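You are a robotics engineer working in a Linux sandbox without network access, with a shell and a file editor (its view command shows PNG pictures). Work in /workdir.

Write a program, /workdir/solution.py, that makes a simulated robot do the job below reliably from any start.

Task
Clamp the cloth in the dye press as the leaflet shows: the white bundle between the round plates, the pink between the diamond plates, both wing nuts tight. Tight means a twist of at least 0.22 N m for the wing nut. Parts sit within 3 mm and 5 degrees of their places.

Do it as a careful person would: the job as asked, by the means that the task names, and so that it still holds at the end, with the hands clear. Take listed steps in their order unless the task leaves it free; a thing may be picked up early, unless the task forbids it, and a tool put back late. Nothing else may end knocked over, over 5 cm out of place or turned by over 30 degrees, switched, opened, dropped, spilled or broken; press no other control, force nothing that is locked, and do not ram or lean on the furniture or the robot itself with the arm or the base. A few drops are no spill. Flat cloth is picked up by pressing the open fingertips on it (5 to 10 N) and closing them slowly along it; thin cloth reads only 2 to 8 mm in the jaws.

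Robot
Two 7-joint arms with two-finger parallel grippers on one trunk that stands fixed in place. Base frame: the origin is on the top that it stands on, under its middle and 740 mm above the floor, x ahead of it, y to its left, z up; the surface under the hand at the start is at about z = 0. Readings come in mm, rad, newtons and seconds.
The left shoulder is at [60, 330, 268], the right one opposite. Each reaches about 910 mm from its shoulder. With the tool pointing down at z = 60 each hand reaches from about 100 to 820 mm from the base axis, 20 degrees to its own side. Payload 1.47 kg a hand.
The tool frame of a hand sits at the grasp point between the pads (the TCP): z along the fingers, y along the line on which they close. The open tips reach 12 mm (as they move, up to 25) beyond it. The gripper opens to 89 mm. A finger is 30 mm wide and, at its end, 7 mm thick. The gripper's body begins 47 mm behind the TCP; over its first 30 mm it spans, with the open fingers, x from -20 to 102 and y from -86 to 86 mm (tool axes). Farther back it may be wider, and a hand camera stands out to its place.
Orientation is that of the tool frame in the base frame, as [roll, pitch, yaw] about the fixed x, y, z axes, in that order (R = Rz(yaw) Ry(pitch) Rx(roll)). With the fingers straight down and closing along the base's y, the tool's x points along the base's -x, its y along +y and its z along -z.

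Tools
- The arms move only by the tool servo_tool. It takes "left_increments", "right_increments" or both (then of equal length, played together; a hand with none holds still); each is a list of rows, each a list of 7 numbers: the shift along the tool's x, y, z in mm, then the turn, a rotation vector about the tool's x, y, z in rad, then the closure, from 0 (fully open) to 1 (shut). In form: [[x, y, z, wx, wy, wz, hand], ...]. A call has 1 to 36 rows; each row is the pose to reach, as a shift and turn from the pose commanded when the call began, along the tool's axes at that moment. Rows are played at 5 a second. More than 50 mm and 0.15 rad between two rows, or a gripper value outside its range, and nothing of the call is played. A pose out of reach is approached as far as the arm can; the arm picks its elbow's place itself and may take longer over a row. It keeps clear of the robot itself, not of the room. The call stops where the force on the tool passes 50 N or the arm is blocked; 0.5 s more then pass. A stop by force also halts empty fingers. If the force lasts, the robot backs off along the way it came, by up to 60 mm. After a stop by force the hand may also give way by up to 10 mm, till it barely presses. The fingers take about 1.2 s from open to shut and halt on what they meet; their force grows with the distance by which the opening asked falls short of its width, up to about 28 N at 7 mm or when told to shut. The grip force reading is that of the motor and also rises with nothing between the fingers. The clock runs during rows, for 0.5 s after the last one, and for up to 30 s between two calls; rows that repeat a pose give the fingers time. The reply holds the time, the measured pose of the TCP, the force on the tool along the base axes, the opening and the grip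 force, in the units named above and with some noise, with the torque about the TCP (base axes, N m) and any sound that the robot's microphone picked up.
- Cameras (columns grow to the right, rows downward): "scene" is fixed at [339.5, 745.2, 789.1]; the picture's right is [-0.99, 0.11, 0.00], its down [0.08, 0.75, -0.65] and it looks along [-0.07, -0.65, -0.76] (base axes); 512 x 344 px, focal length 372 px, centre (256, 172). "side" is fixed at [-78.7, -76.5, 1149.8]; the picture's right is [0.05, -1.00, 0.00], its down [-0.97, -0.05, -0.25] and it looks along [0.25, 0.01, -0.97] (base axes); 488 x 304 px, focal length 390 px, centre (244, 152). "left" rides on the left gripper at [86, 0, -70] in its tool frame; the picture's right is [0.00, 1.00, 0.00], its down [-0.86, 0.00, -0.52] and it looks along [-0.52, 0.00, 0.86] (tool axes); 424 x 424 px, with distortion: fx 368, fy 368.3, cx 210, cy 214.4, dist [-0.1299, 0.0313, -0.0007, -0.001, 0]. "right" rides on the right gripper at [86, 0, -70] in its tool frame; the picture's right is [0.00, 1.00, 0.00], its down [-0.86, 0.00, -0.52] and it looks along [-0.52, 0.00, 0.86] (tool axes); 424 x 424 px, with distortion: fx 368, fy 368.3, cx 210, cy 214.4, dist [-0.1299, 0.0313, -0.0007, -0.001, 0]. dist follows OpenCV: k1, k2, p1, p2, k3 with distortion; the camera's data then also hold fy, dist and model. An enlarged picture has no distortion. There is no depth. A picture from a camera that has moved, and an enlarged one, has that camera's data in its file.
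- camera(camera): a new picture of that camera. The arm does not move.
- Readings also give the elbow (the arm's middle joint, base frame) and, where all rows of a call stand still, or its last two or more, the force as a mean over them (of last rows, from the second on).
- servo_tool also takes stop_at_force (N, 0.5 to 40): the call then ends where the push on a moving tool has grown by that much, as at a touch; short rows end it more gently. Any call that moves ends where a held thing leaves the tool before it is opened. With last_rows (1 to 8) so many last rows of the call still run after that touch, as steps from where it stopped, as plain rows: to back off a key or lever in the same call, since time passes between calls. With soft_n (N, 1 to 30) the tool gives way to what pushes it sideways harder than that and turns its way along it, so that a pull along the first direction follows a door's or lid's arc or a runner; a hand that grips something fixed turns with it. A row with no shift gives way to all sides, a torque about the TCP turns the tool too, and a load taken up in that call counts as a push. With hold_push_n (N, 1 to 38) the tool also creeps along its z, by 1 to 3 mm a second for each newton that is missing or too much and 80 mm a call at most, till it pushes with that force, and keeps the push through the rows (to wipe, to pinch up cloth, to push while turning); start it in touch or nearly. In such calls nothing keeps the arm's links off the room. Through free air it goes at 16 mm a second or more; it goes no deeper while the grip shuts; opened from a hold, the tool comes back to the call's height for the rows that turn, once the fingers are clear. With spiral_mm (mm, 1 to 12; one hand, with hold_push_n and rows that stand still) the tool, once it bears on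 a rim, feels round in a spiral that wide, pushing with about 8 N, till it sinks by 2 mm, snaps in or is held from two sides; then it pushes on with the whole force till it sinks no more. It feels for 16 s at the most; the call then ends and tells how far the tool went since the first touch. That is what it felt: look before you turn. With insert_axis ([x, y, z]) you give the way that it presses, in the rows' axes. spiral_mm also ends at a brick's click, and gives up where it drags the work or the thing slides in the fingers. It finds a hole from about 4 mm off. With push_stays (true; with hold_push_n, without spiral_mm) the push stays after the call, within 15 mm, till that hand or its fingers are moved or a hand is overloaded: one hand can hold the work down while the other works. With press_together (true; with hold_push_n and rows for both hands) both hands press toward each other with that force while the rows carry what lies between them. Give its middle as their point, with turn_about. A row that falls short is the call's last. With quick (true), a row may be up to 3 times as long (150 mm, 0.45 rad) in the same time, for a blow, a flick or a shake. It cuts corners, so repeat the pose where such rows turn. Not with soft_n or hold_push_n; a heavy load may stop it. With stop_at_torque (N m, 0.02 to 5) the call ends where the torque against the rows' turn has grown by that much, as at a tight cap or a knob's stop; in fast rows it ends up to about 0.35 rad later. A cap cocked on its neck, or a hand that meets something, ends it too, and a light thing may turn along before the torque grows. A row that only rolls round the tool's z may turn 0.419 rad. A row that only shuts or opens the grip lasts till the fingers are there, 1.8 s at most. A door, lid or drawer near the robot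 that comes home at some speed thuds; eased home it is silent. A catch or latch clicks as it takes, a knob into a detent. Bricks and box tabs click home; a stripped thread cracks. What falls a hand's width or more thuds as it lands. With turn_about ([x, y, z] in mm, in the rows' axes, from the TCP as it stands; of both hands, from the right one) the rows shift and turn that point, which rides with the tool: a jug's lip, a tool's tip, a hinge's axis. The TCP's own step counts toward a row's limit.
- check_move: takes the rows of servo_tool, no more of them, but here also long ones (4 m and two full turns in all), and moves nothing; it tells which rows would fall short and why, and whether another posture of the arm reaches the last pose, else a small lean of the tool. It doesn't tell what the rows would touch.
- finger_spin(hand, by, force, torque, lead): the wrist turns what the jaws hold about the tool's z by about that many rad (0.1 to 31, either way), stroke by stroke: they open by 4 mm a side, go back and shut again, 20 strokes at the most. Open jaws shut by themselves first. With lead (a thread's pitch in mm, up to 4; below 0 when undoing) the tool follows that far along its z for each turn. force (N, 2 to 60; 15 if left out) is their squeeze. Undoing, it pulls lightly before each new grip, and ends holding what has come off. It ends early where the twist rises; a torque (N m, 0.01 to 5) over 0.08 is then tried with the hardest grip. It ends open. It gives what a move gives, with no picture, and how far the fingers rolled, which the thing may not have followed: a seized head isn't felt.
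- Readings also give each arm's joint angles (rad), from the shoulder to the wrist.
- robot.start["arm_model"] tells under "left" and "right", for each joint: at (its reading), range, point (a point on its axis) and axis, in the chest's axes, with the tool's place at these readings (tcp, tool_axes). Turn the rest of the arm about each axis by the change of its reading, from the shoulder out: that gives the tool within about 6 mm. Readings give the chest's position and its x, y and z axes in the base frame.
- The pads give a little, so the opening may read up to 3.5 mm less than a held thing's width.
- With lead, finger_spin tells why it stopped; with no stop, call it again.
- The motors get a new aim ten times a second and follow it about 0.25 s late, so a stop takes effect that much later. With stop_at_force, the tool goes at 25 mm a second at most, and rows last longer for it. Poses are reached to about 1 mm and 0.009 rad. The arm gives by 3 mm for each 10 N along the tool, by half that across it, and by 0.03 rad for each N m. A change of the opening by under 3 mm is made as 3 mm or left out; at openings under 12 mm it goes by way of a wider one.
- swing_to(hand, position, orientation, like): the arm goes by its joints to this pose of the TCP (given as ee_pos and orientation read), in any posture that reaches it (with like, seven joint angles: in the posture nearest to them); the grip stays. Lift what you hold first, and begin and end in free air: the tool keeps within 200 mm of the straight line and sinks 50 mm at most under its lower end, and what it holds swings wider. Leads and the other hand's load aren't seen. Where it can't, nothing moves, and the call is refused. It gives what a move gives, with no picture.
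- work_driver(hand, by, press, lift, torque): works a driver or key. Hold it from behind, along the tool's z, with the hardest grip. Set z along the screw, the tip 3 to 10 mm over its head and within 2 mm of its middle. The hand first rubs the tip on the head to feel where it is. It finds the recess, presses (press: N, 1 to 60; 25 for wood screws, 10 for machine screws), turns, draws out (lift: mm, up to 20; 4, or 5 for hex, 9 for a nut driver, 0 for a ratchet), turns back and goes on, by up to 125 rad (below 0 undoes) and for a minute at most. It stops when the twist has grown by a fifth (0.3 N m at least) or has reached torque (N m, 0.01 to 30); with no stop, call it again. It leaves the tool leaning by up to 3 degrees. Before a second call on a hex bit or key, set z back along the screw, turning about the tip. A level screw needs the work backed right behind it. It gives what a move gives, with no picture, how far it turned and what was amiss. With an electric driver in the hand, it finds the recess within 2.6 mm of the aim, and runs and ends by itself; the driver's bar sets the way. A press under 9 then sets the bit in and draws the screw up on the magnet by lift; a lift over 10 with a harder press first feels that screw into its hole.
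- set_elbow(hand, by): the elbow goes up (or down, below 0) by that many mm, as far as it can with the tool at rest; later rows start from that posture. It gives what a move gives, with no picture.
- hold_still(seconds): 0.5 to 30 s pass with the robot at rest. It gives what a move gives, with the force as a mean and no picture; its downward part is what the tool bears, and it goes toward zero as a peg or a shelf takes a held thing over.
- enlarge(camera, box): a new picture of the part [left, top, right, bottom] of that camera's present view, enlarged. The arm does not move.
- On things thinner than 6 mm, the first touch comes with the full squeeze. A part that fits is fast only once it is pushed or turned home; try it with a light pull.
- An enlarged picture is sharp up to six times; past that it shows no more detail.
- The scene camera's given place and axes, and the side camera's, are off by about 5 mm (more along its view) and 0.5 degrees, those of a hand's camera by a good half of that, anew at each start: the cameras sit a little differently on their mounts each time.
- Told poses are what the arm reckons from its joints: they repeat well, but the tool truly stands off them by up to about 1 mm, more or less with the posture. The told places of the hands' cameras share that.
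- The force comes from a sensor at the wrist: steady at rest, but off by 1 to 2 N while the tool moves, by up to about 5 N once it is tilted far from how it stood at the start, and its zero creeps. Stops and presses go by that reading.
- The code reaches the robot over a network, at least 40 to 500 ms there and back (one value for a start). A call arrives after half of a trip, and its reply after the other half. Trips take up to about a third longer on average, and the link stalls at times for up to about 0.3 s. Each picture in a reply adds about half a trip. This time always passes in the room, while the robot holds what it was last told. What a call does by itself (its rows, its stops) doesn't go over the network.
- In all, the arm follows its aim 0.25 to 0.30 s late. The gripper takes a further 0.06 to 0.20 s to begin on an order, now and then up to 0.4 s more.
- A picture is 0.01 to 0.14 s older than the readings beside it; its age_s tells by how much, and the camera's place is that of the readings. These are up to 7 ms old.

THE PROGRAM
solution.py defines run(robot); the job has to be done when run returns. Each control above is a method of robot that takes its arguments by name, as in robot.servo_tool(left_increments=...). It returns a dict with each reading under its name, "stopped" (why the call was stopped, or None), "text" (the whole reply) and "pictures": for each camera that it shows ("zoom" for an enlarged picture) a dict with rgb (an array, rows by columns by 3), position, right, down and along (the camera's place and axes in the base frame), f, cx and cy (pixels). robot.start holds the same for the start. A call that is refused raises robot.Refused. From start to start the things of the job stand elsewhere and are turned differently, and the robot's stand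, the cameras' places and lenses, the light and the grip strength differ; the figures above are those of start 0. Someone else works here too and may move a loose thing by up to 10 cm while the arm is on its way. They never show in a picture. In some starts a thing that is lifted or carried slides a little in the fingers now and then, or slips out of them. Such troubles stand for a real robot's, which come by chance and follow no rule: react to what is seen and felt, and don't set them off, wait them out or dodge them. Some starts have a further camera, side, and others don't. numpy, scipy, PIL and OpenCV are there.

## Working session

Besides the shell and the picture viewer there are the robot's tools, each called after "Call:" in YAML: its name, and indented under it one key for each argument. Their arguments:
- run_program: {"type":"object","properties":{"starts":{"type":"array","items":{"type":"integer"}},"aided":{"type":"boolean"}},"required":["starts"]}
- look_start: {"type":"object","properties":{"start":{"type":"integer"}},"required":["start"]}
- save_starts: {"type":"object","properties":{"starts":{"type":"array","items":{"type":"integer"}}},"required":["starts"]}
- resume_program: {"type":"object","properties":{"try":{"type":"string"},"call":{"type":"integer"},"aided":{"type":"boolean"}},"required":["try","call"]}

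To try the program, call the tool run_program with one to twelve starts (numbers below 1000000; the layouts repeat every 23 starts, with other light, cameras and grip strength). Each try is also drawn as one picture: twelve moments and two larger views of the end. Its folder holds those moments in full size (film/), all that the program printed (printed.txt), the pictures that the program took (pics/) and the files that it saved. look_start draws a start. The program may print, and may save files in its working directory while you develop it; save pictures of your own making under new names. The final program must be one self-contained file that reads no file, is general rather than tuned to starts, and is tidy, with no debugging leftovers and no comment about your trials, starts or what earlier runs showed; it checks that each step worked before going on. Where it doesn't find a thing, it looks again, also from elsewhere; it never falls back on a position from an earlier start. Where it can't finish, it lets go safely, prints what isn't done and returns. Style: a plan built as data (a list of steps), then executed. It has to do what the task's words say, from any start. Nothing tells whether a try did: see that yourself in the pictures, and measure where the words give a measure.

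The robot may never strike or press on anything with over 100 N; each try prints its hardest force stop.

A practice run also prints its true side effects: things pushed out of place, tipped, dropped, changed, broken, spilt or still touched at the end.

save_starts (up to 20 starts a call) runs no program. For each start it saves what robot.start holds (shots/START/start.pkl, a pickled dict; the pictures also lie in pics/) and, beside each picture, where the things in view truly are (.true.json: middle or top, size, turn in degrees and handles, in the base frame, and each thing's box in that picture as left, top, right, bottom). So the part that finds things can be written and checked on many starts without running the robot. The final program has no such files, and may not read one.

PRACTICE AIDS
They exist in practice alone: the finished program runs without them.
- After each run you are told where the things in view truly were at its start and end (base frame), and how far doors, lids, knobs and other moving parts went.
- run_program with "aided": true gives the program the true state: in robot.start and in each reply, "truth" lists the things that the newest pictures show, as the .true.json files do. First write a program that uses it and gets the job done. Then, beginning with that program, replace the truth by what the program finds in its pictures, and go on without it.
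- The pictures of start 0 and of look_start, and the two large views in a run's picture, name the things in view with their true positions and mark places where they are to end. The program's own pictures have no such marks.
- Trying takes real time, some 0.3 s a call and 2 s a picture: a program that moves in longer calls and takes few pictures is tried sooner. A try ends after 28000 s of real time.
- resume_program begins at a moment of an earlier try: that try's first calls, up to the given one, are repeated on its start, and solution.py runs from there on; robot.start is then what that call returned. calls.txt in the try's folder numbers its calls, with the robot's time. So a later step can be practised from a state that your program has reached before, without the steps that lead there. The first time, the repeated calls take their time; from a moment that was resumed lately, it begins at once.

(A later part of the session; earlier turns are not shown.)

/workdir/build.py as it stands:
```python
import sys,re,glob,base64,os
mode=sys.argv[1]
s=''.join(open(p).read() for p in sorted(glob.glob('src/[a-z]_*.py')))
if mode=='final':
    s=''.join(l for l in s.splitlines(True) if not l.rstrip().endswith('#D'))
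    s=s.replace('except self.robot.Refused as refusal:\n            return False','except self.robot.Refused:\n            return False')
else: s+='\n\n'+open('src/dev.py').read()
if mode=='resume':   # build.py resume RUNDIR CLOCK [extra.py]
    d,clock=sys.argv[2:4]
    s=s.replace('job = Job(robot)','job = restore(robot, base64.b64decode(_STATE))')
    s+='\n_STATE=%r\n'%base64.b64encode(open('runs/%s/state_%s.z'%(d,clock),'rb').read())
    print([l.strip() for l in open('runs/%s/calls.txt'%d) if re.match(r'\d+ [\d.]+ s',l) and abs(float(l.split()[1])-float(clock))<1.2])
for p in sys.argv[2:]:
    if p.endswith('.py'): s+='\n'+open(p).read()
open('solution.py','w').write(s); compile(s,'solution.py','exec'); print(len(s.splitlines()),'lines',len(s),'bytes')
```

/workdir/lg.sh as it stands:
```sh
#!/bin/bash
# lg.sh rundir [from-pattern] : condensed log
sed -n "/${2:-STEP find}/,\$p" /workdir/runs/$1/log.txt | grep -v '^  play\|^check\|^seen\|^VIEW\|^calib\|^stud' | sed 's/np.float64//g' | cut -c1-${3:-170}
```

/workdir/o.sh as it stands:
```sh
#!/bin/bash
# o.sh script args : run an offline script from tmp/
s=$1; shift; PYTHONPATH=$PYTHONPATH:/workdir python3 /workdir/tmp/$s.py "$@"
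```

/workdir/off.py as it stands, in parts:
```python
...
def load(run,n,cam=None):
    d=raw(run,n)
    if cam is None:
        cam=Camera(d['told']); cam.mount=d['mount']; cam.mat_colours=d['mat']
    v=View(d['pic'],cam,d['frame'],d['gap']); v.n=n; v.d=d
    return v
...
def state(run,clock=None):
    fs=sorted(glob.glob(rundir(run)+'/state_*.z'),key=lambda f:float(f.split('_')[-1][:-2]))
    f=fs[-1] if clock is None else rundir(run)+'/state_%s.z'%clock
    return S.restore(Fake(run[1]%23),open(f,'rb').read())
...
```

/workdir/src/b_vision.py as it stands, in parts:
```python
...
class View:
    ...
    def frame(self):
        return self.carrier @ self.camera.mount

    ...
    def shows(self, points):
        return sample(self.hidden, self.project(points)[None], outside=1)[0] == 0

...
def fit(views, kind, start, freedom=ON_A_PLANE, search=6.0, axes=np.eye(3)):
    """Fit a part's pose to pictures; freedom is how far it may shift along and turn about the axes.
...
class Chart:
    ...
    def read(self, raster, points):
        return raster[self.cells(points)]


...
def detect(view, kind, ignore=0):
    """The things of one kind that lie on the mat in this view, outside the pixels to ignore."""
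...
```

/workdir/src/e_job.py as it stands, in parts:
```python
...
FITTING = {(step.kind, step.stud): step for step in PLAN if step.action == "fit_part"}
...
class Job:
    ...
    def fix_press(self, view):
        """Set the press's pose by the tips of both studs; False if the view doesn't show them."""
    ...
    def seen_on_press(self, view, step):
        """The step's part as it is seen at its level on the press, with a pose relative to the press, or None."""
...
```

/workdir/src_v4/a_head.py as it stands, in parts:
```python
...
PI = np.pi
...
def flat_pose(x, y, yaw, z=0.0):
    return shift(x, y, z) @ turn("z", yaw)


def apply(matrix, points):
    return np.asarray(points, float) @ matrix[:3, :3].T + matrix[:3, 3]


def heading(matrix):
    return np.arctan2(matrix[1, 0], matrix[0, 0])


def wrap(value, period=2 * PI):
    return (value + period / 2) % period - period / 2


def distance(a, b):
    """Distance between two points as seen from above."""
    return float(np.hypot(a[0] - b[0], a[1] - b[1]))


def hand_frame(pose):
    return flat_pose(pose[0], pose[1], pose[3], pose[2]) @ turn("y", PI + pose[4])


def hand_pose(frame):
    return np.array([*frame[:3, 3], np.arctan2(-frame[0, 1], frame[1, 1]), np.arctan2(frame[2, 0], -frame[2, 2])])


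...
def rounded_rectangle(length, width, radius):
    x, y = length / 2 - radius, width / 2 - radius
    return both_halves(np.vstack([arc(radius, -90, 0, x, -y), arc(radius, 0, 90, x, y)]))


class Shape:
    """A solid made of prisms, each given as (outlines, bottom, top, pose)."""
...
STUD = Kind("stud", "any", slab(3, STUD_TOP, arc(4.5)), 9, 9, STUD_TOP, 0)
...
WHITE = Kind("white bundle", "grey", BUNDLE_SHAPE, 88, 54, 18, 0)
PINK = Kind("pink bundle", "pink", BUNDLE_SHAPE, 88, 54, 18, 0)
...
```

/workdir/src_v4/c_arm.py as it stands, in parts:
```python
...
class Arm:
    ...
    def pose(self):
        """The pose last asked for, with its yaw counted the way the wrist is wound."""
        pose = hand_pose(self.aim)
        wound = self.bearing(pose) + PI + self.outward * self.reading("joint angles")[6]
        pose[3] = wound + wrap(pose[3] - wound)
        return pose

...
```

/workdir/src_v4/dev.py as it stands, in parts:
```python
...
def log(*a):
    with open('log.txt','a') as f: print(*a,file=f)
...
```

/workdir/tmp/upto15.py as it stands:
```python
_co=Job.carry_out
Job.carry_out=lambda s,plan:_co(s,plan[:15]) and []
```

```bash
cd /workdir; cat src/a_head.py; sed '/^def likeness/,$d' src/b_vision.py
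```

```text
"""Clamp two cloth bundles in the dye press, in the order of the leaflet.

Lengths are in mm, angles in rad. A part's pose is a 4x4 matrix with its origin in the middle of the
part's underside and x along its length. A hand's pose is [x, y, z, yaw, tilt]: yaw is the heading of
its camera, and tilt turns it about the line on which the jaws close, lifting the camera's side.
"""
from contextlib import suppress
from dataclasses import dataclass
from functools import lru_cache
from itertools import islice, product

import cv2
import numpy as np
from scipy import ndimage
from scipy.optimize import least_squares
from scipy.spatial.transform import Rotation

PI = np.pi

# The press and its surroundings
BASE_TOP = 11.0
STUD_TOP = 118.0
STUD_OFFSET = 68.0
THREAD_START = 110.0
THREAD_PITCH = 1.25
NUT_SEAT = 103.0
SNUG_TORQUE = 0.14
TIGHT_TORQUE = 0.33     # 0.22 N m, and a margin for friction and the sensor
MAT_SQUARE = 50.0
LEAFLET_SIZE = (193.0, 420.0, 265.0)
CLUTTER_HEIGHT = 86.0

# The robot
SHOULDERS = {"left": np.array([60.0, 330.0, 268.0]), "right": np.array([60.0, -330.0, 268.0])}
POST_TOP = 108.0
CAMERA_PLACE = (86.0, 0.0, -70.0)
FULL_GAP = 88.9
PAD_HALF_WIDTH = 15.5
TRAVEL_HEIGHT = 168.0


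class Trouble(Exception):
    """A move or a check went wrong; the step may be tried again."""


# ---------------------------------------------------------------------------------------- geometry

def shift(x=0.0, y=0.0, z=0.0):
    matrix = np.eye(4)
    matrix[:3, 3] = x, y, z
    return matrix


def turn(axis, angle):
    i, j = {"x": (1, 2), "y": (2, 0), "z": (0, 1)}[axis]
    matrix = np.eye(4)
    matrix[i, i] = matrix[j, j] = np.cos(angle)
    matrix[j, i], matrix[i, j] = np.sin(angle), -np.sin(angle)
    return matrix


def flat_pose(x, y, yaw, z=0.0):
    return shift(x, y, z) @ turn("z", yaw)


def apply(matrix, points):
    return np.asarray(points, float) @ matrix[:3, :3].T + matrix[:3, 3]


def heading(matrix):
    return np.arctan2(matrix[1, 0], matrix[0, 0])


def wrap(value, period=2 * PI):
    return (value + period / 2) % period - period / 2


def distance(a, b):
    """Distance between two points as seen from above."""
    return float(np.hypot(a[0] - b[0], a[1] - b[1]))


def hand_frame(pose):
    return flat_pose(pose[0], pose[1], pose[3], pose[2]) @ turn("y", PI + pose[4])


def hand_pose(frame):
    return np.array([*frame[:3, 3], np.arctan2(-frame[0, 1], frame[1, 1]), np.arctan2(frame[2, 0], -frame[2, 2])])


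def moved(pose, ahead=0.0, left=0.0, up=0.0, yaw=0.0):
    """A hand's pose shifted along and across its heading and upward, and turned."""
    c, s = np.cos(pose[3]), np.sin(pose[3])
    return pose + np.array([ahead * c - left * s, ahead * s + left * c, up, yaw, 0.0])


def at_height(pose, z):
    return moved(pose, up=z - pose[2])


def backed_off(pose, by):
    """A hand's pose drawn back along its fingers."""
    return moved(pose, ahead=by * np.sin(pose[4]), up=by * np.cos(pose[4]))


def tip_reach(gap):
    """How far the fingertips reach beyond the TCP at this opening."""
    return float(np.sqrt(54.7 ** 2 - (gap / 2 - 9.3) ** 2) - 29.6)


def box_points(xs, ys, zs, spacing=1000.0):
    axes = [np.linspace(low, high, int(np.ceil(abs(high - low) / spacing)) + 1) for low, high in (xs, ys, zs)]
    return np.stack(np.meshgrid(*axes), -1).reshape(-1, 3)


def finger_boxes(gap, side):
    tip, inner = tip_reach(gap), side * gap / 2
    return [((-16, 16), (inner, inner + side * 8), (tip - 42, tip)),
            ((-14, 14), (inner, inner + side * 16), (tip - 56, tip - 9))]


def finger_points(gap, side):
    return np.vstack([box_points(*box) for box in finger_boxes(gap, side)])


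def arc(radius, start=0.0, end=360.0, x=0.0, y=0.0):
    angles = np.radians(np.linspace(start, end, int(abs(end - start) / 12) + 2))
    return np.c_[x + radius * np.cos(angles), y + radius * np.sin(angles)]


def both_halves(half):
    return np.vstack([half, -half])


def rounded_rectangle(length, width, radius):
    x, y = length / 2 - radius, width / 2 - radius
    return both_halves(np.vstack([arc(radius, -90, 0, x, -y), arc(radius, 0, 90, x, y)]))


class Shape:
    """A solid made of prisms, each given as (outlines, bottom, top, pose)."""

    def __init__(self, spacing, *prisms):
        self.faces, walls, points, tangents = [], [], [], []
        for outlines, bottom, top, pose in prisms:
            lower, upper = ([apply(pose, np.c_[o, np.full(len(o), z)]) for o in outlines] for z in (bottom, top))
            self.faces += [lower, upper]
            walls += [np.stack([a, np.roll(a, -1, 0), np.roll(b, -1, 0), b], 1) for a, b in zip(lower, upper)]
            for loop in lower + upper:
                sides = np.roll(loop, -1, 0) - loop
                lengths = np.linalg.norm(sides, axis=1)
                ends = np.cumsum(lengths)
                along = np.arange(spacing / 2, ends[-1], spacing)
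                side = np.searchsorted(ends, along)
                tangents.append(sides[side] / lengths[side, None])
                points.append(loop[side] + tangents[-1] * (along - ends[side] + lengths[side])[:, None])
        self.walls, self.points, self.tangents = np.vstack(walls), np.vstack(points), np.vstack(tangents)

    def silhouette(self, project, size):
        """The pixels that the solid covers; project takes its points to pixels."""
        def fixed_point(points):
            pixels = np.clip(project(points.reshape(-1, 3)), -4000, 4000)
            return np.round(pixels * 16).astype(np.int32).reshape(*points.shape[:-1], 2)

        mask = np.zeros(size, np.uint8)
        for face in self.faces:
            cv2.fillPoly(mask, [fixed_point(loop) for loop in face], 1, shift=4)
        for wall in fixed_point(self.walls):
            cv2.fillConvexPoly(mask, wall, 1, shift=4)
        return mask


def slab(spacing, height, *outlines):
    return Shape(spacing, (outlines, 0.0, height, np.eye(4)))


# ------------------------------------------------------------------------------------------- parts

@dataclass(frozen=True, eq=False)
class Kind:
    name: str
    colour: str
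    shape: Shape
    length: float
    width: float
    height: float
    holes: int
    pivot: float = 0.0      # height at which a small part is held to stand it up from its side


STUD_HOLES = arc(4.75, x=STUD_OFFSET), arc(4.75, x=-STUD_OFFSET)
PLATE_END = arc(12, -90, 90, STUD_OFFSET)
ROUND_OUTLINE = both_halves(np.vstack([PLATE_END, arc(26, 27.5, 152.5)]))
DIAMOND_OUTLINE = both_halves(np.vstack([PLATE_END, [(17, 12), (0, 27), (-17, 12)]]))
WING = np.array([(7, 3), (14, 5.5), (19.3, 12.6), (18, 19), (16.5, 20), (12.4, 20), (10.6, 19), (6.5, 11.8)])
NUT_SHAPE = Shape(0.8, ((arc(7.8), arc(4.1)), 0, 12, np.eye(4)), ((WING, WING * [-1, 1]), -2, 2, turn("x", PI / 2)))
BUNDLE_SHAPE = Shape(2, ((rounded_rectangle(86.4, 53.4, 1.5),), 1, 17, np.eye(4)))
BASE_SHAPE = Shape(3, ((rounded_rectangle(190, 80, 10),), BASE_TOP - 0.5, BASE_TOP, np.eye(4)))

BASE = Kind("dye press base", "any", BASE_SHAPE, 190, 80, BASE_TOP, 0)
STUD = Kind("stud", "any", slab(3, STUD_TOP, arc(4.5)), 9, 9, STUD_TOP, 0)
ROUND = Kind("round plate", "orange", slab(1.5, 9, ROUND_OUTLINE, *STUD_HOLES), 158, 52, 9, 2)
DIAMOND = Kind("diamond plate", "green", slab(1.5, 9, DIAMOND_OUTLINE, *STUD_HOLES), 158, 54, 9, 2)
WHITE = Kind("white bundle", "grey", BUNDLE_SHAPE, 88, 54, 18, 0)
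PINK = Kind("pink bundle", "pink", BUNDLE_SHAPE, 88, 54, 18, 0)
BAR = Kind("clamp bar", "brown", slab(1.5, 12, rounded_rectangle(170, 32, 6), *STUD_HOLES), 170, 32, 12, 2)
WASHER = Kind("washer", "black", slab(0.8, 8, arc(11.9), arc(4.4)), 24, 24, 8, 1, pivot=4.0)
NUT = Kind("wing nut", "brass", NUT_SHAPE, 39, 16, 20, 1, pivot=13.5)


ON_ITS_SIDE, ON_ITS_WINGS = PI / 2, 2.215      # how far a small part's axis is from upright when it has toppled


def toppled(kind, pitch=ON_ITS_SIDE, roll=0.0):
    """The pose of a small part that lies on the mat with its pivot above the origin."""
    pose = turn("x", pitch) @ turn("z", roll) @ shift(z=-kind.pivot)
    return shift(z=-apply(pose, kind.shape.points)[:, 2].min()) @ pose


@dataclass(eq=False)
class Thing:
    kind: Kind
    pose: np.ndarray
    score: float = 1.0

    @property
    def middle(self):
        return apply(self.pose, [0, 0, self.kind.height / 2])

    @property
    def points(self):
        return apply(self.pose, self.kind.shape.points)

    @property
    def upright(self):
        return self.pose[2, 2] > 0.998

    @property
    def pitch(self):
        return float(np.arccos(np.clip(self.pose[2, 2], -1, 1)))

    @property
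    def on_mat(self):
        """Whether it lies on the mat in one of the usual ways."""
        return self.points[:, 2].min() < 2 and (self.upright or self.kind.pivot > 0 and self.pitch > ON_ITS_SIDE - 0.01)

    def settled(self):
        """How it is likely to lie once it is let go on the mat."""
        pose = turn("z", heading(self.pose))
        if self.kind.pivot and self.pitch > 1.3:
            pitch = ON_ITS_WINGS if self.kind is NUT and self.pitch > 2 else ON_ITS_SIDE
            pose = turn("z", np.arctan2(self.pose[0, 2], -self.pose[1, 2])) @ toppled(self.kind, pitch)
        return Thing(self.kind, shift(*(self.middle - Thing(self.kind, pose).middle)[:2]) @ pose)


# ------------------------------------------------------------------------------------------ seeing

def sample(image, pixels, outside=0.0):
    """Interpolated values of an image at an (n, m, 2) array of pixels."""
    return cv2.remap(image, pixels.astype(np.float32), None, cv2.INTER_LINEAR,
                     borderMode=cv2.BORDER_CONSTANT, borderValue=outside)


def disc(radius):
    size = 2 * int(round(radius)) + 1
    return cv2.getStructuringElement(cv2.MORPH_ELLIPSE, (size, size))


def camera_frame(picture):
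    frame = shift(*picture["position"])
    axes = np.column_stack([picture["right"], picture["down"], picture["along"]])
    frame[:3, :3] = Rotation.from_matrix(axes).as_matrix()
    return frame


def nudged(pose, change, axes=np.eye(3)):
    """A pose shifted by change[:3] and turned about its origin by change[3:], along the given axes."""
    result = pose.copy()
    result[:3, :3] = Rotation.from_rotvec(axes @ change[3:6]).as_matrix() @ pose[:3, :3]
    result[:3, 3] += axes @ change[:3]
    return result


class Camera:
    """Where a camera sits on its carrier, and how the blue mat looks to it."""

    def __init__(self, mount):
        self.told_mount = self.mount = mount
        self.mat_colours = []
        self.grid_sightings = []

    def mat_colour(self, tones):
        blue = (tones[..., 1] - tones[..., 0] > 0.22) & (tones[..., 1] > 0.05) & (tones[..., 2] > 4.0)
        if blue.mean() > 0.2:
            self.mat_colours.append(np.median(tones[blue], axis=0))
            return np.r_[np.median(self.mat_colours, axis=0)[:2], self.mat_colours[-1][2]]
        return np.median(self.mat_colours or [(-0.27, 0.19, 4.8)], axis=0)

    def calibrate(self, view):
        """Refine the mount so that the mat's lines make one square grid in all views so far."""
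        pixels = view.grid_pixels()
        if len(pixels) < 300:
            return
        self.grid_sightings.append((view.carrier, view.rays(pixels[::len(pixels) // 500 + 1])))
        if len(self.grid_sightings) < 3:
            return

        def mount(x):
            return nudged(self.told_mount, x[:6] * [1, 1, 1, 0.002, 0.002, 0.002])

        def on_mat(x):
            points = [hit_plane(carrier @ mount(x), rays, 0.0) for carrier, rays in self.grid_sightings]
            return apply(flat_pose(x[6], x[7], x[8] * 0.002), np.vstack(points))[:, :2]

        def misfit(x):
            off = wrap(on_mat(x), MAT_SQUARE)
            return np.r_[np.where(abs(off[:, 0]) < abs(off[:, 1]), off[:, 0], off[:, 1]), 0.05 * x[:6]]

        x = np.zeros(9)
        x[6:8] = -np.angle(np.exp(2j * PI * on_mat(x) / MAT_SQUARE).mean(0)) * MAT_SQUARE / (2 * PI)
        for scale in (3.0, 0.5):
            x = least_squares(misfit, x, loss="cauchy", f_scale=scale, max_nfev=40).x
        log('calib', len(self.grid_sightings), np.round(x, 2), np.median(abs(misfit(x))))  #D
        if np.median(abs(misfit(x))) < 0.8:
            self.mount = mount(x)


def hit_plane(frame, rays, z):
    directions = rays @ frame[:3, :3].T
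    return frame[:3, 3] + directions * ((z - frame[2, 3]) / np.minimum(directions[:, 2:], -1e-3))


def sort_colours(red, blue, light):
    """Masks of the colours that matter, from the logarithms of red and blue over green, and of brightness."""
    warm = red - blue
    mat = (warm < -0.25) & (red > -0.55) & (red < -0.08) & (blue > 0.04) & (light > -1.15)
    reddish = (warm > 0.14) & (red > 0.04) & (blue < -0.05)
    masks = {
        "mat": mat,
        "any": ~mat & (light > -0.7),
        "grey": (abs(red) < 0.16) & (abs(blue) < 0.16) & (abs(warm) < 0.25) & (light > -1.0),
        "orange": reddish & ((light > -0.3) | (blue < -1.25 * red)),
        "brown": reddish & (light < 0.15) & (blue > -1.25 * red),
        "green": (red < -0.06) & (blue < -0.08),
        "pink": (red > 0.16) & (blue > -0.2 * red),
        "brass": (blue < -0.16) & (red > -0.15) & (red < -0.75 * blue),
        "black": (light < -0.15) & ~mat & (abs(red) < 0.22) & (blue > -0.2),
    }
    patches, count = ndimage.label(masks["brass"] | masks["grey"] & (light > -0.3))
    glaring = ndimage.mean(masks["brass"], patches, np.arange(count + 1)) > 0.15
    masks["brass"] |= glaring[patches]
    return {name: mask.astype(np.uint8) for name, mask in masks.items()}


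class View:
    """A picture, the camera's place when it was taken, and its pixels sorted by colour."""

    def __init__(self, picture, camera, carrier=np.eye(4), gap=None):
        self.camera, self.carrier = camera, carrier
        self.focal = np.array([picture["f"], picture.get("fy", picture["f"])], float)
        self.centre = np.array([picture["cx"], picture["cy"]], float) - 0.5
        self.lens = np.array(picture.get("dist", np.zeros(5)), float)
        self.rgb = cv2.GaussianBlur(np.asarray(picture["rgb"], np.float32), (0, 0), 0.8)
        self.size = self.rgb.shape[:2]
        self.hidden = np.zeros(self.size, np.uint8)
        logs = np.log(self.rgb + 8)
        tones = np.dstack([logs[..., 0] - logs[..., 1], logs[..., 2] - logs[..., 1], logs.mean(2)])
        grey = camera.mat_colour(tones) + [0.3, -0.23, 0.0]
        red, blue, light = np.moveaxis(tones - grey, 2, 0).astype(np.float32)
        self.warmth = red - blue
        self.colours = sort_colours(red, blue, light)
        if gap is not None:
            for side in (-1, 1):
                self.hide(cv2.dilate(self.hull(apply(carrier, finger_points(gap, side))), disc(3)))

    @property
    def frame(self):
        return self.carrier @ self.camera.mount

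    def hide(self, mask):
        self.hidden = self.hidden | mask
        self.colours = {name: colour & (1 - mask) for name, colour in self.colours.items()}

    def project(self, points):
        frame = self.frame
        local = (np.asarray(points, float) - frame[:3, 3]) @ frame[:3, :3]
        x, y = np.moveaxis(local[..., :2] / np.maximum(local[..., 2:], 1.0), -1, 0)
        k1, k2, p1, p2, _ = self.lens
        r2 = np.minimum(x * x + y * y, 1.5)
        scale = 1 + k1 * r2 + k2 * r2 * r2 + 2 * p1 * np.clip(y, -1, 1) + 2 * p2 * np.clip(x, -1, 1)
        return np.stack([x * scale + p2 * r2, y * scale + p1 * r2], -1) * self.focal + self.centre

    def rays(self, pixels):
        plain = ((np.asarray(pixels, float) - self.centre) / self.focal).reshape(-1, 1, 2)
        plain = cv2.undistortPoints(plain, np.eye(3), self.lens).reshape(-1, 2)
        return np.c_[plain, np.ones(len(plain))]

    def pixels_per_mm(self, point):
        return self.focal[0] / max((point - self.frame[:3, 3]) @ self.frame[:3, 2], 1.0)

    def shows(self, points):
        return sample(self.hidden, self.project(points)[None], outside=1)[0] == 0

    def hull(self, points):
        corners = cv2.convexHull(np.clip(np.round(self.project(points)), -4000, 4000).astype(np.int32))
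        return cv2.fillConvexPoly(np.zeros(self.size, np.uint8), corners, 1)

    def silhouette(self, shape, pose, scale=1):
        size = self.size[0] * scale, self.size[1] * scale
        return shape.silhouette(lambda points: self.project(apply(pose, points)) * scale, size)

    def grid_pixels(self):
        """Points along the middle of the mat's pale lines."""
        image = np.log(self.rgb[..., :2].mean(2) + 4)
        gx, gy, xx, xy, yy = (ndimage.gaussian_filter(image, 1.3, order=order, truncate=6)
                              for order in ((0, 1), (1, 0), (0, 2), (1, 1), (2, 0)))
        across = (xx + yy) / 2 - np.hypot((xx - yy) / 2, xy)
        angle = 0.5 * np.arctan2(2 * xy, xx - yy) + PI / 2
        offset = -(gx * np.cos(angle) + gy * np.sin(angle)) / np.minimum(across, -1e-9)
        mat = cv2.erode(cv2.morphologyEx(self.colours["mat"], cv2.MORPH_CLOSE, disc(2)), disc(5))
        ridge = (mat > 0) & (across < -0.008) & (abs(offset) < 0.55) & (abs(xx + yy - across) < -0.3 * across)
        rows, columns = np.nonzero(ridge)
        return np.c_[columns + (offset * np.cos(angle))[ridge], rows + (offset * np.sin(angle))[ridge]]


def find_edges(view, kind, pose, reach):
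    """Match a part's outline to the picture's edges, up to reach pixels away.

    Gives the outline's visible points, their outward normals, the matched pixels and the edges' strengths.
    """
    shape = kind.shape
    pixels = view.project(apply(pose, shape.points))
    along = view.project(apply(pose, shape.points + 0.1 * shape.tangents)) - pixels
    normals = along[:, ::-1] * [1, -1] / np.maximum(np.linalg.norm(along, axis=1, keepdims=True), 1e-9)
    ahead, behind = sample(view.silhouette(shape, pose, 2), 2 * np.stack([pixels + normals, pixels - normals]))
    keep = (ahead != behind) & view.shows(apply(pose, shape.points))
    keep &= np.all((pixels > 4) & (pixels < np.array(view.size[::-1]) - 5), axis=1)
    normals = np.where((ahead > behind)[:, None], -normals, normals)[keep]
    if not keep.any():
        return shape.points[keep], normals, pixels[keep], np.zeros(0)
    steps = np.arange(-reach - 2, reach + 3)
    lines = pixels[keep, None] + steps[:, None] * normals[:, None]
    rgb = sample(view.rgb, lines)
    own = sample(view.colours[kind.colour].astype(np.float32), lines)
    covered = sample(view.hidden, lines, outside=1)
    contrast = np.linalg.norm(rgb[:, 3:-1] - rgb[:, 1:-3], axis=2)
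    strength = contrast / (contrast + 15) * own[:, :-4] * (1 - 0.7 * own[:, 4:]) * (1 - covered[:, 4:])
    best = np.argmax(strength * (1 - 0.3 * (steps[2:-2] / reach) ** 2), axis=1)
    index = np.arange(len(best))
    before, peak, after = (contrast[index, np.clip(best + k, 0, 2 * reach)] for k in (-1, 0, 1))
    fraction = np.clip(0.5 * (after - before) / np.maximum(2 * peak - before - after, 1e-3), -1, 1)
    found = pixels[keep] + (best - reach + fraction)[:, None] * normals
    return shape.points[keep], normals, found, strength[index, best]


ON_A_PLANE = (20, 20, 0, 0, 0, 0.5)


def fit(views, kind, start, freedom=ON_A_PLANE, search=6.0, axes=np.eye(3)):
    """Fit a part's pose to pictures; freedom is how far it may shift along and turn about the axes.

    Gives the pose and the share of the visible outline that lies on edges.
    """
    freedom = np.array(freedom, float)
    x, support = np.zeros(6), 0.0

    def pose_at(y):
        return nudged(start, y * freedom, axes)

    def offsets(y, matches):
        pose = pose_at(y)
        return np.concatenate([((view.project(apply(pose, points)) - found) * normals).sum(1)
                               for view, (points, normals, found, _) in zip(views, matches)])

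    widest = search * max(view.pixels_per_mm(start[:3, 3]) for view in views)
    for share in (1.0, 0.7, 0.4, 0.2, 0.0, 0.0):
        reach = int(np.clip(widest * share, 3, 60))
        matches = [find_edges(view, kind, pose_at(x), reach) for view in views]
        strength = np.concatenate([match[3] for match in matches])
        if (strength > 0.08).sum() < 12:
            return pose_at(x), 0.0
        for _ in range(3):
            errors = offsets(x, matches)
            slopes = np.column_stack([(offsets(x + 1e-3 * step, matches) - errors) / 1e-3 for step in np.eye(6)])
            weights = strength * (strength > 0.08) / (1 + (errors / (0.3 * reach)) ** 2)
            weights *= 150 / weights.sum()
            x -= np.linalg.solve(slopes.T * weights @ slopes + np.eye(6), slopes.T * weights @ errors + x)
        support = np.mean((abs(offsets(x, matches)) < 1.8) & (strength > 0.08))
    return pose_at(x), float(support)
```

```bash
cd /workdir; printf '_co=Job.carry_out\nJob.carry_out=lambda s,plan:_co(s,plan[:15]) and []\n' > tmp/upto15.py; python3 build.py resume 032_start82 623.0 tmp/upto15.py
```

```text
['486 621.9 s servo_tool', '487 623.0 s hold_still', '488 623.0 s enlarge', '489 623.7 s check_move', '490 623.8 s check_move']
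2286 lines 859366 bytes
```

Call:
resume_program:
  try: "032_start82"
  call: 488

```text
start 82: the program ran to its end; ended at 710 s after 86 calls; force stops 0; side effects: none; picture: runs/033_start82/film.png
truly, at the start (base frame, mm): dye press base middle [173.0, 36.0, 59.0], turned -80.0 degrees; round plate middle [158.0, 265.0, 5.0], turned -85.0 degrees; white cloth bundle middle [158.0, 514.0, 9.0], turned 30.0 degrees; round plate middle [265.0, 269.0, 5.0], turned -103.0 degrees; diamond plate middle [86.0, -173.0, 5.0], turned -115.0 degrees; pink cloth bundle middle [217.0, -322.0, 9.0], turned -105.0 degrees; diamond plate middle [226.0, -172.0, 5.0], turned -94.0 degrees; clamp bar middle [366.0, -55.0, 6.0], turned 82.0 degrees; thick washer middle [51.0, 130.0, 4.0], turned -70.0 degrees; thick washer middle [83.0, 81.0, 4.0], turned -8.0 degrees; wing nut middle [318.0, 101.0, 10.0], turned -30.0 degrees; wing nut middle [292.0, -19.0, 10.0], turned -22.0 degrees; sealed dye tub middle [465.0, 430.0, 42.0], turned -101.0 degrees; leaflet middle [545.0, 2.0, 133.0], turned -89.0 degrees; sealed dye tub middle [305.0, 600.0, 42.0], turned -110.0 degrees; sealed dye tub middle [465.0, -330.0, 42.0], turned -74.0 degrees
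truly, at the end (base frame, mm): dye press base middle [173.0, 36.0, 59.0], turned -80.0 degrees; round plate middle [173.0, 36.0, 42.0], turned -80.0 degrees; white cloth bundle middle [172.0, 35.0, 29.0], turned -80.0 degrees; round plate middle [172.0, 36.0, 15.0], turned -80.0 degrees; diamond plate middle [173.0, 36.0, 78.0], turned -81.0 degrees; pink cloth bundle middle [173.0, 36.0, 65.0], turned -80.0 degrees; diamond plate middle [173.0, 37.0, 51.0], turned -80.0 degrees; clamp bar middle [173.0, 36.0, 89.0], turned 100.0 degrees; thick washer middle [184.0, -31.0, 99.0], turned -156.0 degrees; thick washer middle [161.0, 104.0, 99.0], turned -55.0 degrees; wing nut middle [318.0, 101.0, 10.0], turned -30.0 degrees; wing nut middle [292.0, -19.0, 10.0], turned -22.0 degrees; sealed dye tub middle [305.0, 600.0, 42.0], turned -110.0 degrees; leaflet middle [545.0, 2.0, 133.0], turned -89.0 degrees
```

```bash
cd /workdir; ./lg.sh 033_start82 STEP | uniq; grep -c thud runs/033_start82/log.txt; grep -c "thud" runs/032_*/log.txt; grep -h -o "heard:.*" runs/032_*/log.txt | sort | uniq -c
```

```text
STEP second washer 0 623.0 1 02:54:23
DRAG right washer [85.93 79.66 40.63  2.62  0.45] [-74.  43.   0.   0.   0.] -2.2
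  hunt washer [  4.7 114.9   4. ] [ 0.  0. -1.] 0.78 True
  hunt washer [  4.8 115.1   4.1] [ 1.  2. -3.] 0.78 True
  hunt washer [  4.7 114.9   4. ] [ 0.  0. -1.] 0.78 True
PICK right washer [  5. 115.   4.] Grip(yaw=(5.497787143782138), tilt=0.0, ahead=0.0, by=1, rise=0.0, tip_back=0.0)
recognise washer [  4.91 114.88   0.  ] [-0.18 -0.18  0.  ] -18.7 0.58 0.79
gripped 23.5 23.7 27.9 [-1.3 -0.1 -0.5]
INHAND washer [ 0.41  0.06 26.46] change [ 0.    0.07 -0.24] [-0.    -0.     0.275] 0.81 [0.85 0.64]
LOWER second washer left -0.26 entry -23.26
PRESS right 172.69 36.09 99.55 136.11
WASHER 0.62 -0.0 0.41
0
runs/032_start76/log.txt:0
runs/032_start77/log.txt:0
runs/032_start78/log.txt:2
runs/032_start79/log.txt:1
runs/032_start80/log.txt:0
runs/032_start81/log.txt:0
runs/032_start82/log.txt:1
runs/032_start83/log.txt:0
runs/032_start84/log.txt:0
runs/032_start85/log.txt:2
runs/032_start86/log.txt:0
runs/032_start87/log.txt:0
      6 heard: thud
```

```bash
cd /workdir; for s in 76 77 78 79 80 81 82 83 84 85 86 87; do echo -n "$s: "; grep "INPLACE pink\|STRAIGHTEN\|^PRESS\|INHAND pink" runs/032_start$s/log.txt | sed -n '/INHAND pink/,$p' | awk '/PRESS/{p=substr($2,1,1) int($5)} /INPLACE/{gsub(/[\[\]]/," "); printf "%s(%s,%s) ", p,$4,$5} /STRAI/{printf "S "}'; echo; done; head -c 600 shots/3/pics/*scene.true.json
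```

```text
76: l95(-0.03,-0.22) l95(0.04,-0.03) l95(-0.41,-0.33) 
77: r108(-0.55,0.34) r108(-0.97,0.02) r108(-1.51,-0.2) 
78: r114(-0.59,1.01) r114(-0.52,1.14) r113(-0.14,1.88) S r113(-0.27,-0.41) 
79: r5(-1.82,-1.08) r5(-1.82,-0.78) S r5(-0.61,0.24) r5(0.15,0.6) 
80: l7(-0.88,-0.57) l7(-0.85,-0.56) l7(-0.63,-0.66) 
81: r104(-0.12,0.23) r104(-0.04,0.46) l104(-0.92,0.21) 
82: r99(-0.02,0.39) r99(0.03,0.33) r99(0.1,0.24) 
83: r90(-0.29,-0.59) r90(-0.31,-0.56) l90(-1.29,-0.61) 
84: r85(-0.44,-0.61) r85(-0.36,-0.67) l86(-1.99,-0.51) 
85: r119(-0.78,-0.41) r119(-0.62,-0.43) r119(-0.49,-0.72) 
86: r91(-0.8,-0.65) r91(-0.98,-0.63) l91(-1.96,-0.66) 
87: r57(-1.1,0.34) r57(-0.91,0.36) r57(-0.45,0.11) 
{"time_s": 0.0, "things": [{"name": "dye press base", "centre": [216.0, 1.0, 59.0], "size": [190.0, 80.0, 118.0], "yaw": -98.0, "tilt": 0, "foot_top_z": [0.0, 118.0], "box": [236, 130, 275, 201]}, {"name": "round plate", "centre": [222.0, 221.0, 5.0], "size": [158.0, 52.0, 9.0], "yaw": -89.0, "tilt": 0, "foot_top_z": [0.0, 9.0], "box": [266, 209, 298, 260]}, {"name": "white cloth bundle", "centre": [380.0, 350.0, 9.0], "size": [88.0, 54.0, 18.0], "yaw": 179.0, "tilt": 0, "foot_top_z": [0.0, 18.0], "box": [211, 279, 258, 317]}, {"name": "round plate", "centre": [295.0, 215.0, 5.0], "size": [158
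```

```bash
cd /workdir; cat > tmp/bb.py <<'E'
import glob,re,numpy as np
T={76:((1,1),(-1,1)),77:((0,0),(0,-2)),78:((-1,0),(1,-1)),79:((1,1),(-1,1)),80:((-1,1),(-2,0)),81:((0,0),(-1,-1)),82:((0,-2),(0,-1)),83:((0,-1),(0,-1)),84:((1,0),(1,-2)),85:((0,0),(0,0)),86:((1,1),(0,-2)),87:((1,1),(-1,-1))}
nums=lambda l,i=0:[float(x) for x in re.findall(r'\[([^\]]*)\]',l)[i].split()]
R={'white':[],'pink':[]}
for f in sorted(glob.glob('/workdir/runs/02[67]_*/log.txt')+glob.glob('/workdir/runs/032_*/log.txt')):
    s=int(f.split('start')[1].split('/')[0]); L=open(f).read().splitlines()
    for k,c in enumerate(('white','pink')):
        yaw=ph=None; rec=None; ms=[]; st=False
        for l in L:
            if l.startswith('  play'): yaw=nums(l)[3]; side=l.split()[1]
            if l.startswith('PRESS'): ph=np.radians(float(l.split()[4]))
            if l.startswith('INHAND '+c): ch=nums(l,1)
            if l.startswith('LOWER '+c): rec=(yaw,ch,side); ms=[]; st=False
            if l.startswith('INPLACE '+c) and rec: ms.append((nums(l)[0],yaw,ph,st))
            if l.startswith('STRAIGHTEN') and rec: st=True
            if rec and l.startswith('STEP second'): break
        if not ms: continue
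        sg=np.sign(np.cos(rec[0]-ms[0][2])); m=np.mean([x[0] for x in ms if not x[3]])*sg
        t=np.nan
        if s in T and not st: t=np.dot(T[s][k],[np.cos(rec[0]),np.sin(rec[0])])
        R[c].append((s,sg,rec[2]=='l',rec[1][0],rec[1][2],m,np.cos(ms[0][1]-rec[0]),t))
np.set_printoptions(suppress=True,linewidth=200)
for c in R:
    a=np.array(R[c],float); print(c,'start sign left dx dz measured viewcos truth'); print(np.round(a[a[:,0]>=76],2)); print('mean',np.round(np.nanmean(a,0),2),'sd',np.round(np.nanstd(a,0),2), 'corr dx,meas',np.corrcoef(a[:,3],a[:,5])[0,1].round(2))
E
python3 tmp/bb.py
```

```text
white start sign left dx dz measured viewcos truth
[[76.    1.    1.    0.4  -0.59  0.14  1.    0.9 ]
 [77.    1.    1.    0.76 -0.55 -0.46  1.    0.  ]
 [78.    1.    1.    0.87  2.48  0.97  1.     nan]
 [79.   -1.    1.   -2.13 -0.24 -0.13  1.   -1.09]
 [80.   -1.    1.    1.64 -2.    1.46  1.     nan]
 [81.    1.    1.    0.49 -0.33 -0.74  1.    0.  ]
 [82.    1.    1.    0.58 -1.48  3.04  1.     nan]
 [83.    1.    1.    0.56 -0.4  -0.01  1.   -1.  ]
 [84.    1.    1.   -0.1  -0.63  0.15  1.    0.08]
 [85.    1.    1.    0.98  2.79  2.37  1.     nan]
 [86.    1.    1.    0.6  -1.26 -0.05  1.    0.98]
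 [87.   -1.    0.    0.42 -0.9   1.86  1.     nan]]
mean [62.97  0.49  0.86  0.6  -0.49  1.06  0.99 -0.02] sd [15.67  0.87  0.35  0.74  1.36  1.21  0.02  0.75] corr dx,meas 0.45
pink start sign left dx dz measured viewcos truth
[[76.    1.    1.    0.6  -0.8   0.01  1.    1.1 ]
 [77.   -1.    0.    0.65 -1.27  0.76  1.    1.91]
 [78.   -1.    0.    0.61 -1.05  0.55  1.    1.32]
 [79.   -1.    0.    0.33 -0.93  1.82  1.     nan]
 [80.   -1.    1.    1.09 -1.27  0.86  1.    1.99]
 [81.   -1.    0.    0.49 -0.81  0.08  1.    0.71]
 [82.   -1.    0.    0.19 -0.43 -0.    1.    0.99]
 [83.   -1.    0.    0.61 -0.36  0.3   1.    1.  ]
 [84.   -1.    0.    0.65 -0.72  0.4   1.    1.92]
 [85.   -1.    0.    0.7   2.91  0.7   1.    0.  ]
 [86.   -1.    0.    0.27 -0.8   0.89  1.    2.  ]
 [87.   -1.    0.    0.87 -1.    1.01  1.    1.38]]
mean [62.97 -0.83  0.14  0.54 -0.16  0.4   1.    1.3 ] sd [15.67  0.56  0.35  0.33  1.57  0.57  0.01  0.6 ] corr dx,meas 0.0
```

```bash
cd /workdir; python3 build.py dev; cat > tmp/bc.py <<'E'
from off import *
import re,dataclasses
S.draw=lambda *a:None; S.log=lambda *a:None
K={k.name:k for k in S._KINDS+[STUD]}
H=[]
for f in sorted(glob.glob('/workdir/runs/0[23]*/hunt*.pkl')):
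    d=f.split('/')[-2]; r,s=int(d[:3]),int(d.split('start')[-1]); h=pickle.load(open(f,'rb'))
    if 'bundle' not in h['kind'] or r<24: continue
    views=[load((r,s),n) for n in h['views']]; k=K[h['kind']]
    ts=[t for v in views for t in detect(v,k)]
    if ts: H.append((d,k,views,max(ts,key=lambda t:t.score).pose))
P=[]
for f in sorted(glob.glob('/workdir/runs/032*/log.txt')+glob.glob('/workdir/runs/027*/log.txt')):
    d=f.split('/')[-2]; r,s=int(d[:3]),int(d.split('start')[-1]); rec=None
    for l in open(f):
        if l.startswith('VIEW'): n=int(l.split()[1])
        if l.startswith('recognise') and 'bundle' in l:
            xy=[float(x) for x in re.findall(r'\[([^\]]*)\]',l)[0].split()]; rec=(n,flat_pose(xy[0],xy[1],np.radians(float(l.split(']')[2].split()[0]))))
        if l.startswith('  play'): last=l
        if l.startswith('gripped') and rec:
            b=re.findall(r'\[([^\]]*)\]',last); g=np.array([float(x) for x in b[0].split()]); g[:3]+=[float(x) for x in b[1].split()]
        if l.startswith('INHAND') and 'bundle' in l and rec:
            P.append((d,K[l.split()[1]+' bundle'],load((r,s),rec[0]),rec[1],g,load((r,s),n))); rec=None
for L,W,b,t in ((86.4,53.4,1,17),(86.4,53.4,0,16),(87,54,0,16),(87,54,1,17),(86.4,53.4,0,17),(87,53.6,0,17)):
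    sh=Shape(2,((rounded_rectangle(L,W,1.5),),b,t,np.eye(4)))
    print(L,W,b,t)
    for k0 in (WHITE,PINK):
        k=dataclasses.replace(k0,shape=sh); out=[];ih=[]
        for d,kk,views,p in H:
            if kk is not k0: continue
            vs=[v for v in views if v.shows(apply(p,sh.points)).all()]
            ps=np.array([(np.linalg.inv(p)@fit([v],k,p,search=3)[0])[:2,3] for v in vs]); cs=np.array([apply(np.linalg.inv(p),v.frame[:3,3]) for v in vs]); tn=cs[:,:2]/cs[:,2:]
            if len(vs)>2: out.append([np.polyfit(tn[:,i],ps[:,i],1)[0] for i in (0,1)])
        for d,kk,v0,p,g,v1 in P:
            if kk is not k0: continue
            p=fit([v0],k,p,search=3)[0]; g=g.copy(); g[3]+=wrap(heading(p)-g[3],PI)
            h=np.linalg.inv(hand_frame(g))@p; h[1,3]=0; fr=v1.carrier
            q,_=fit([v1],k,fr@h,(5,2,5,0,0,.1),8.,fr[:3,:3]); q,_=fit([v1],k,q,(5,2,5,0,.05,.1),3.,fr[:3,:3])
            ih.append((np.linalg.inv(fr)@q-h)[:3,3])
        print('  ',k.name,'slope',np.round(np.mean(out,0),2),np.round(np.std(out,0),2),len(out),'inhand',np.round(np.median(ih,0),2),np.round(np.std(ih,0),2),len(ih))
E
./o.sh bc
```

```text
2281 lines 116897 bytes
86.4 53.4 1 17
   white bundle slope [ 0.16 -0.91] [0.37 0.58] 5 inhand [ 0.57  0.21 -0.66] [0.68 0.38 1.  ] 23
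   pink bundle slope [ 0.54 -0.45] [0.59 0.51] 4 inhand [ 0.47 -0.05 -0.66] [0.33 0.27 1.31] 23
86.4 53.4 0 16
   white bundle slope [-0.93 -1.97] [0.45 0.59] 5 inhand [ 0.98  0.21 -1.66] [0.72 0.38 1.  ] 23
   pink bundle slope [-0.56 -1.55] [0.54 0.49] 4 inhand [ 0.95 -0.06 -1.66] [0.4  0.28 1.32] 23
87 54 0 16
   white bundle slope [-0.83 -1.88] [0.33 0.57] 5 inhand [ 0.48  0.2  -0.85] [0.69 0.39 1.01] 23
   pink bundle slope [-0.44 -1.41] [0.57 0.53] 4 inhand [ 0.42 -0.06 -0.88] [0.32 0.29 1.34] 23
87 54 1 17
   white bundle slope [ 0.25 -0.81] [0.29 0.55] 5 inhand [-0.01  0.2   0.15] [0.65 0.39 1.01] 23
   pink bundle slope [ 0.64 -0.32] [0.55 0.55] 4 inhand [-0.05 -0.06  0.11] [0.36 0.29 1.34] 23
86.4 53.4 0 17
   white bundle slope [-0.14 -1.24] [0.33 0.55] 5 inhand [ 0.44  0.21 -0.58] [0.66 0.36 0.98] 23
   pink bundle slope [ 0.26 -0.76] [0.56 0.56] 4 inhand [ 0.4  -0.06 -0.56] [0.33 0.28 1.34] 23
87 53.6 0 17
   white bundle slope [-0.06 -1.2 ] [0.3  0.52] 5 inhand [ 0.26  0.23 -0.21] [0.66 0.36 0.96] 23
   pink bundle slope [ 0.36 -0.74] [0.51 0.55] 4 inhand [ 0.11 -0.08 -0.26] [0.37 0.27 1.34] 23
```

```bash
cd /workdir; sed -i 's/rounded_rectangle(86.4, 53.4, 1.5),), 1, 17, np.eye(4)/rounded_rectangle(87.3, 54.2, 1.5),), 0.6, 16.6, np.eye(4)/' src/a_head.py; grep -n BUNDLE_SHAPE src/a_head.py | head -1; for s in 76 77 78 79 80 81 82 83 84 85 86 87; do echo -n "$s: "; grep "INPLACE white\|STRAIGHTEN\|^PRESS\|INHAND white\|STEP pink" runs/032_start$s/log.txt | sed -n '/INHAND white/,/STEP pink/p' | awk '/PRESS/{p=substr($2,1,1) int($5)} /INPLACE/{gsub(/[\[\]]/," "); printf "%s(%s,%s) ", p,$4,$5} /STRAI/{printf "S "}'; echo; done; ls runs/032_start82/d0[34]*placed* runs/032_start82/d0[23]*held*; grep -n "INHAND white\|INPLACE white" -B4 runs/032_start82/log.txt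 | grep "VIEW\|INHAND\|INPLACE"
```

```text
197:BUNDLE_SHAPE = Shape(2, ((rounded_rectangle(87.3, 54.2, 1.5),), 0.6, 16.6, np.eye(4)))
76: l96(0.11,-0.96) l96(0.17,-0.92) l95(-0.19,-1.31) 
77: l108(-0.37,-0.21) l108(-0.54,-0.15) l108(-0.52,-0.58) 
78: l114(0.66,-0.75) l114(1.28,-0.78) S l114(-0.21,0.81) l114(0.37,1.01) l114(-0.21,-1.28) 
79: l5(0.05,0.98) l5(0.21,1.1) r5(0.16,0.63) 
80: l7(-1.47,-0.45) l7(-1.44,-0.34) S l7(-0.37,0.44) l7(-1.17,0.4) 
81: l104(-0.7,0.13) l104(-0.77,0.21) r104(0.28,-0.22) 
82: l99(3.,-0.84) l99(3.09,-0.86) S l99(-0.39,0.36) l99(-0.7,0.62) 
83: l90(-0.13,0.75) l90(0.12,0.62) r90(-1.17,0.3) 
84: l85(0.15,-0.51) l85(0.14,-0.48) l85(0.23,-0.49) 
85: l119(2.43,-0.61) l119(2.3,-0.46) S l119(0.63,0.3) r119(-0.68,0.64) 
86: l91(-0.08,-0.57) l91(-0.02,-0.67) l91(1.61,-0.93) 
87: r57(-1.74,0.32) r57(-1.97,0.18) S r57(0.49,-0.47) r57(0.68,-0.7) 
runs/032_start82/d020_012_held.jpg
runs/032_start82/d032_036_held.jpg
runs/032_start82/d033_041_placed.jpg
runs/032_start82/d036_043_held.jpg
runs/032_start82/d037_048_placed.jpg
runs/032_start82/d038_052_placed.jpg
runs/032_start82/d044_059_placed.jpg
runs/032_start82/d045_062_placed.jpg
182-VIEW 20 left 184.5
183:INHAND white bundle [-3.01  0.78 24.61] change [ 0.58  0.75 -1.48] [-0.    -0.006  0.002] 0.89 [0.75 0.63]
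202:INPLACE white bundle [ 3.   -0.84  0.  ] 0.2 1.92
211:INPLACE white bundle [ 3.09 -0.86  0.  ] 0.3 1.93
231:INPLACE white bundle [-0.39  0.36  0.  ] -0.1 1.84
391:INPLACE white bundle [-0.7   0.62  0.  ] 0.2 1.8
```

```bash
cd /workdir; python3 build.py dev; cat > tmp/sv.py <<'E'
from off import *
S.draw=lambda *a:None; S.log=lambda *a:None
K={k.name:k for k in S._KINDS+[STUD]}
j=state((32,82),'623.0')
for f in sorted(glob.glob('/workdir/runs/0[23]*/hunt*.pkl')):
    d=f.split('/')[-2]; r,s=int(d[:3]),int(d.split('start')[-1]); h=pickle.load(open(f,'rb'))
    if r<24: continue
    press=h['known'][0][1]
    st=[(n,p) for n,p in h['known'][3:] if p[2,3]>9]
    if not st or 'bundle' not in st[-1][0] or distance(h['place'],press[:3,3])>100: continue
    out=[]
    for n in h['views']:
        v=load((r,s),n); j.table.press=press; j.table.stacked={}
        ok=j.fix_press(v); t=j.seen_on_press(v,FITTING[K[st[-1][0]],0])
        out.append((int(np.degrees(wrap(hand_pose(v.carrier)[3]-heading(press)))),ok,t and np.round(t.pose[:2,3],1).tolist()))
    print(d,h['views'][0],st[-1][0],sorted(out))
E
./o.sh sv
```

```text
2281 lines 116901 bytes
026_start42 31 white bundle [(-90, True, [1.4, -2.8]), (0, True, [0.3, -2.8]), (90, False, [1.1, -2.9]), (157, True, [0.6, -0.6])]
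```

```bash
cd /workdir; python3 - <<'E'
import cv2,glob,numpy as np
fs=glob.glob('runs/032_start82/d019*white*')+glob.glob('runs/032_start82/d020*held*')+sorted(glob.glob('runs/032_start82/d02[13]*placed*'))
print(fs)
ims=[cv2.resize(cv2.imread(f),(640,640)) for f in fs[:4]]
cv2.imwrite('my/w82.png',np.vstack([np.hstack(ims[:2]),np.hstack(ims[2:])]))
E
```

```text
['runs/032_start82/d019_011_white_bundle.jpg', 'runs/032_start82/d020_012_held.jpg', 'runs/032_start82/d021_017_placed.jpg', 'runs/032_start82/d023_025_placed.jpg']
```

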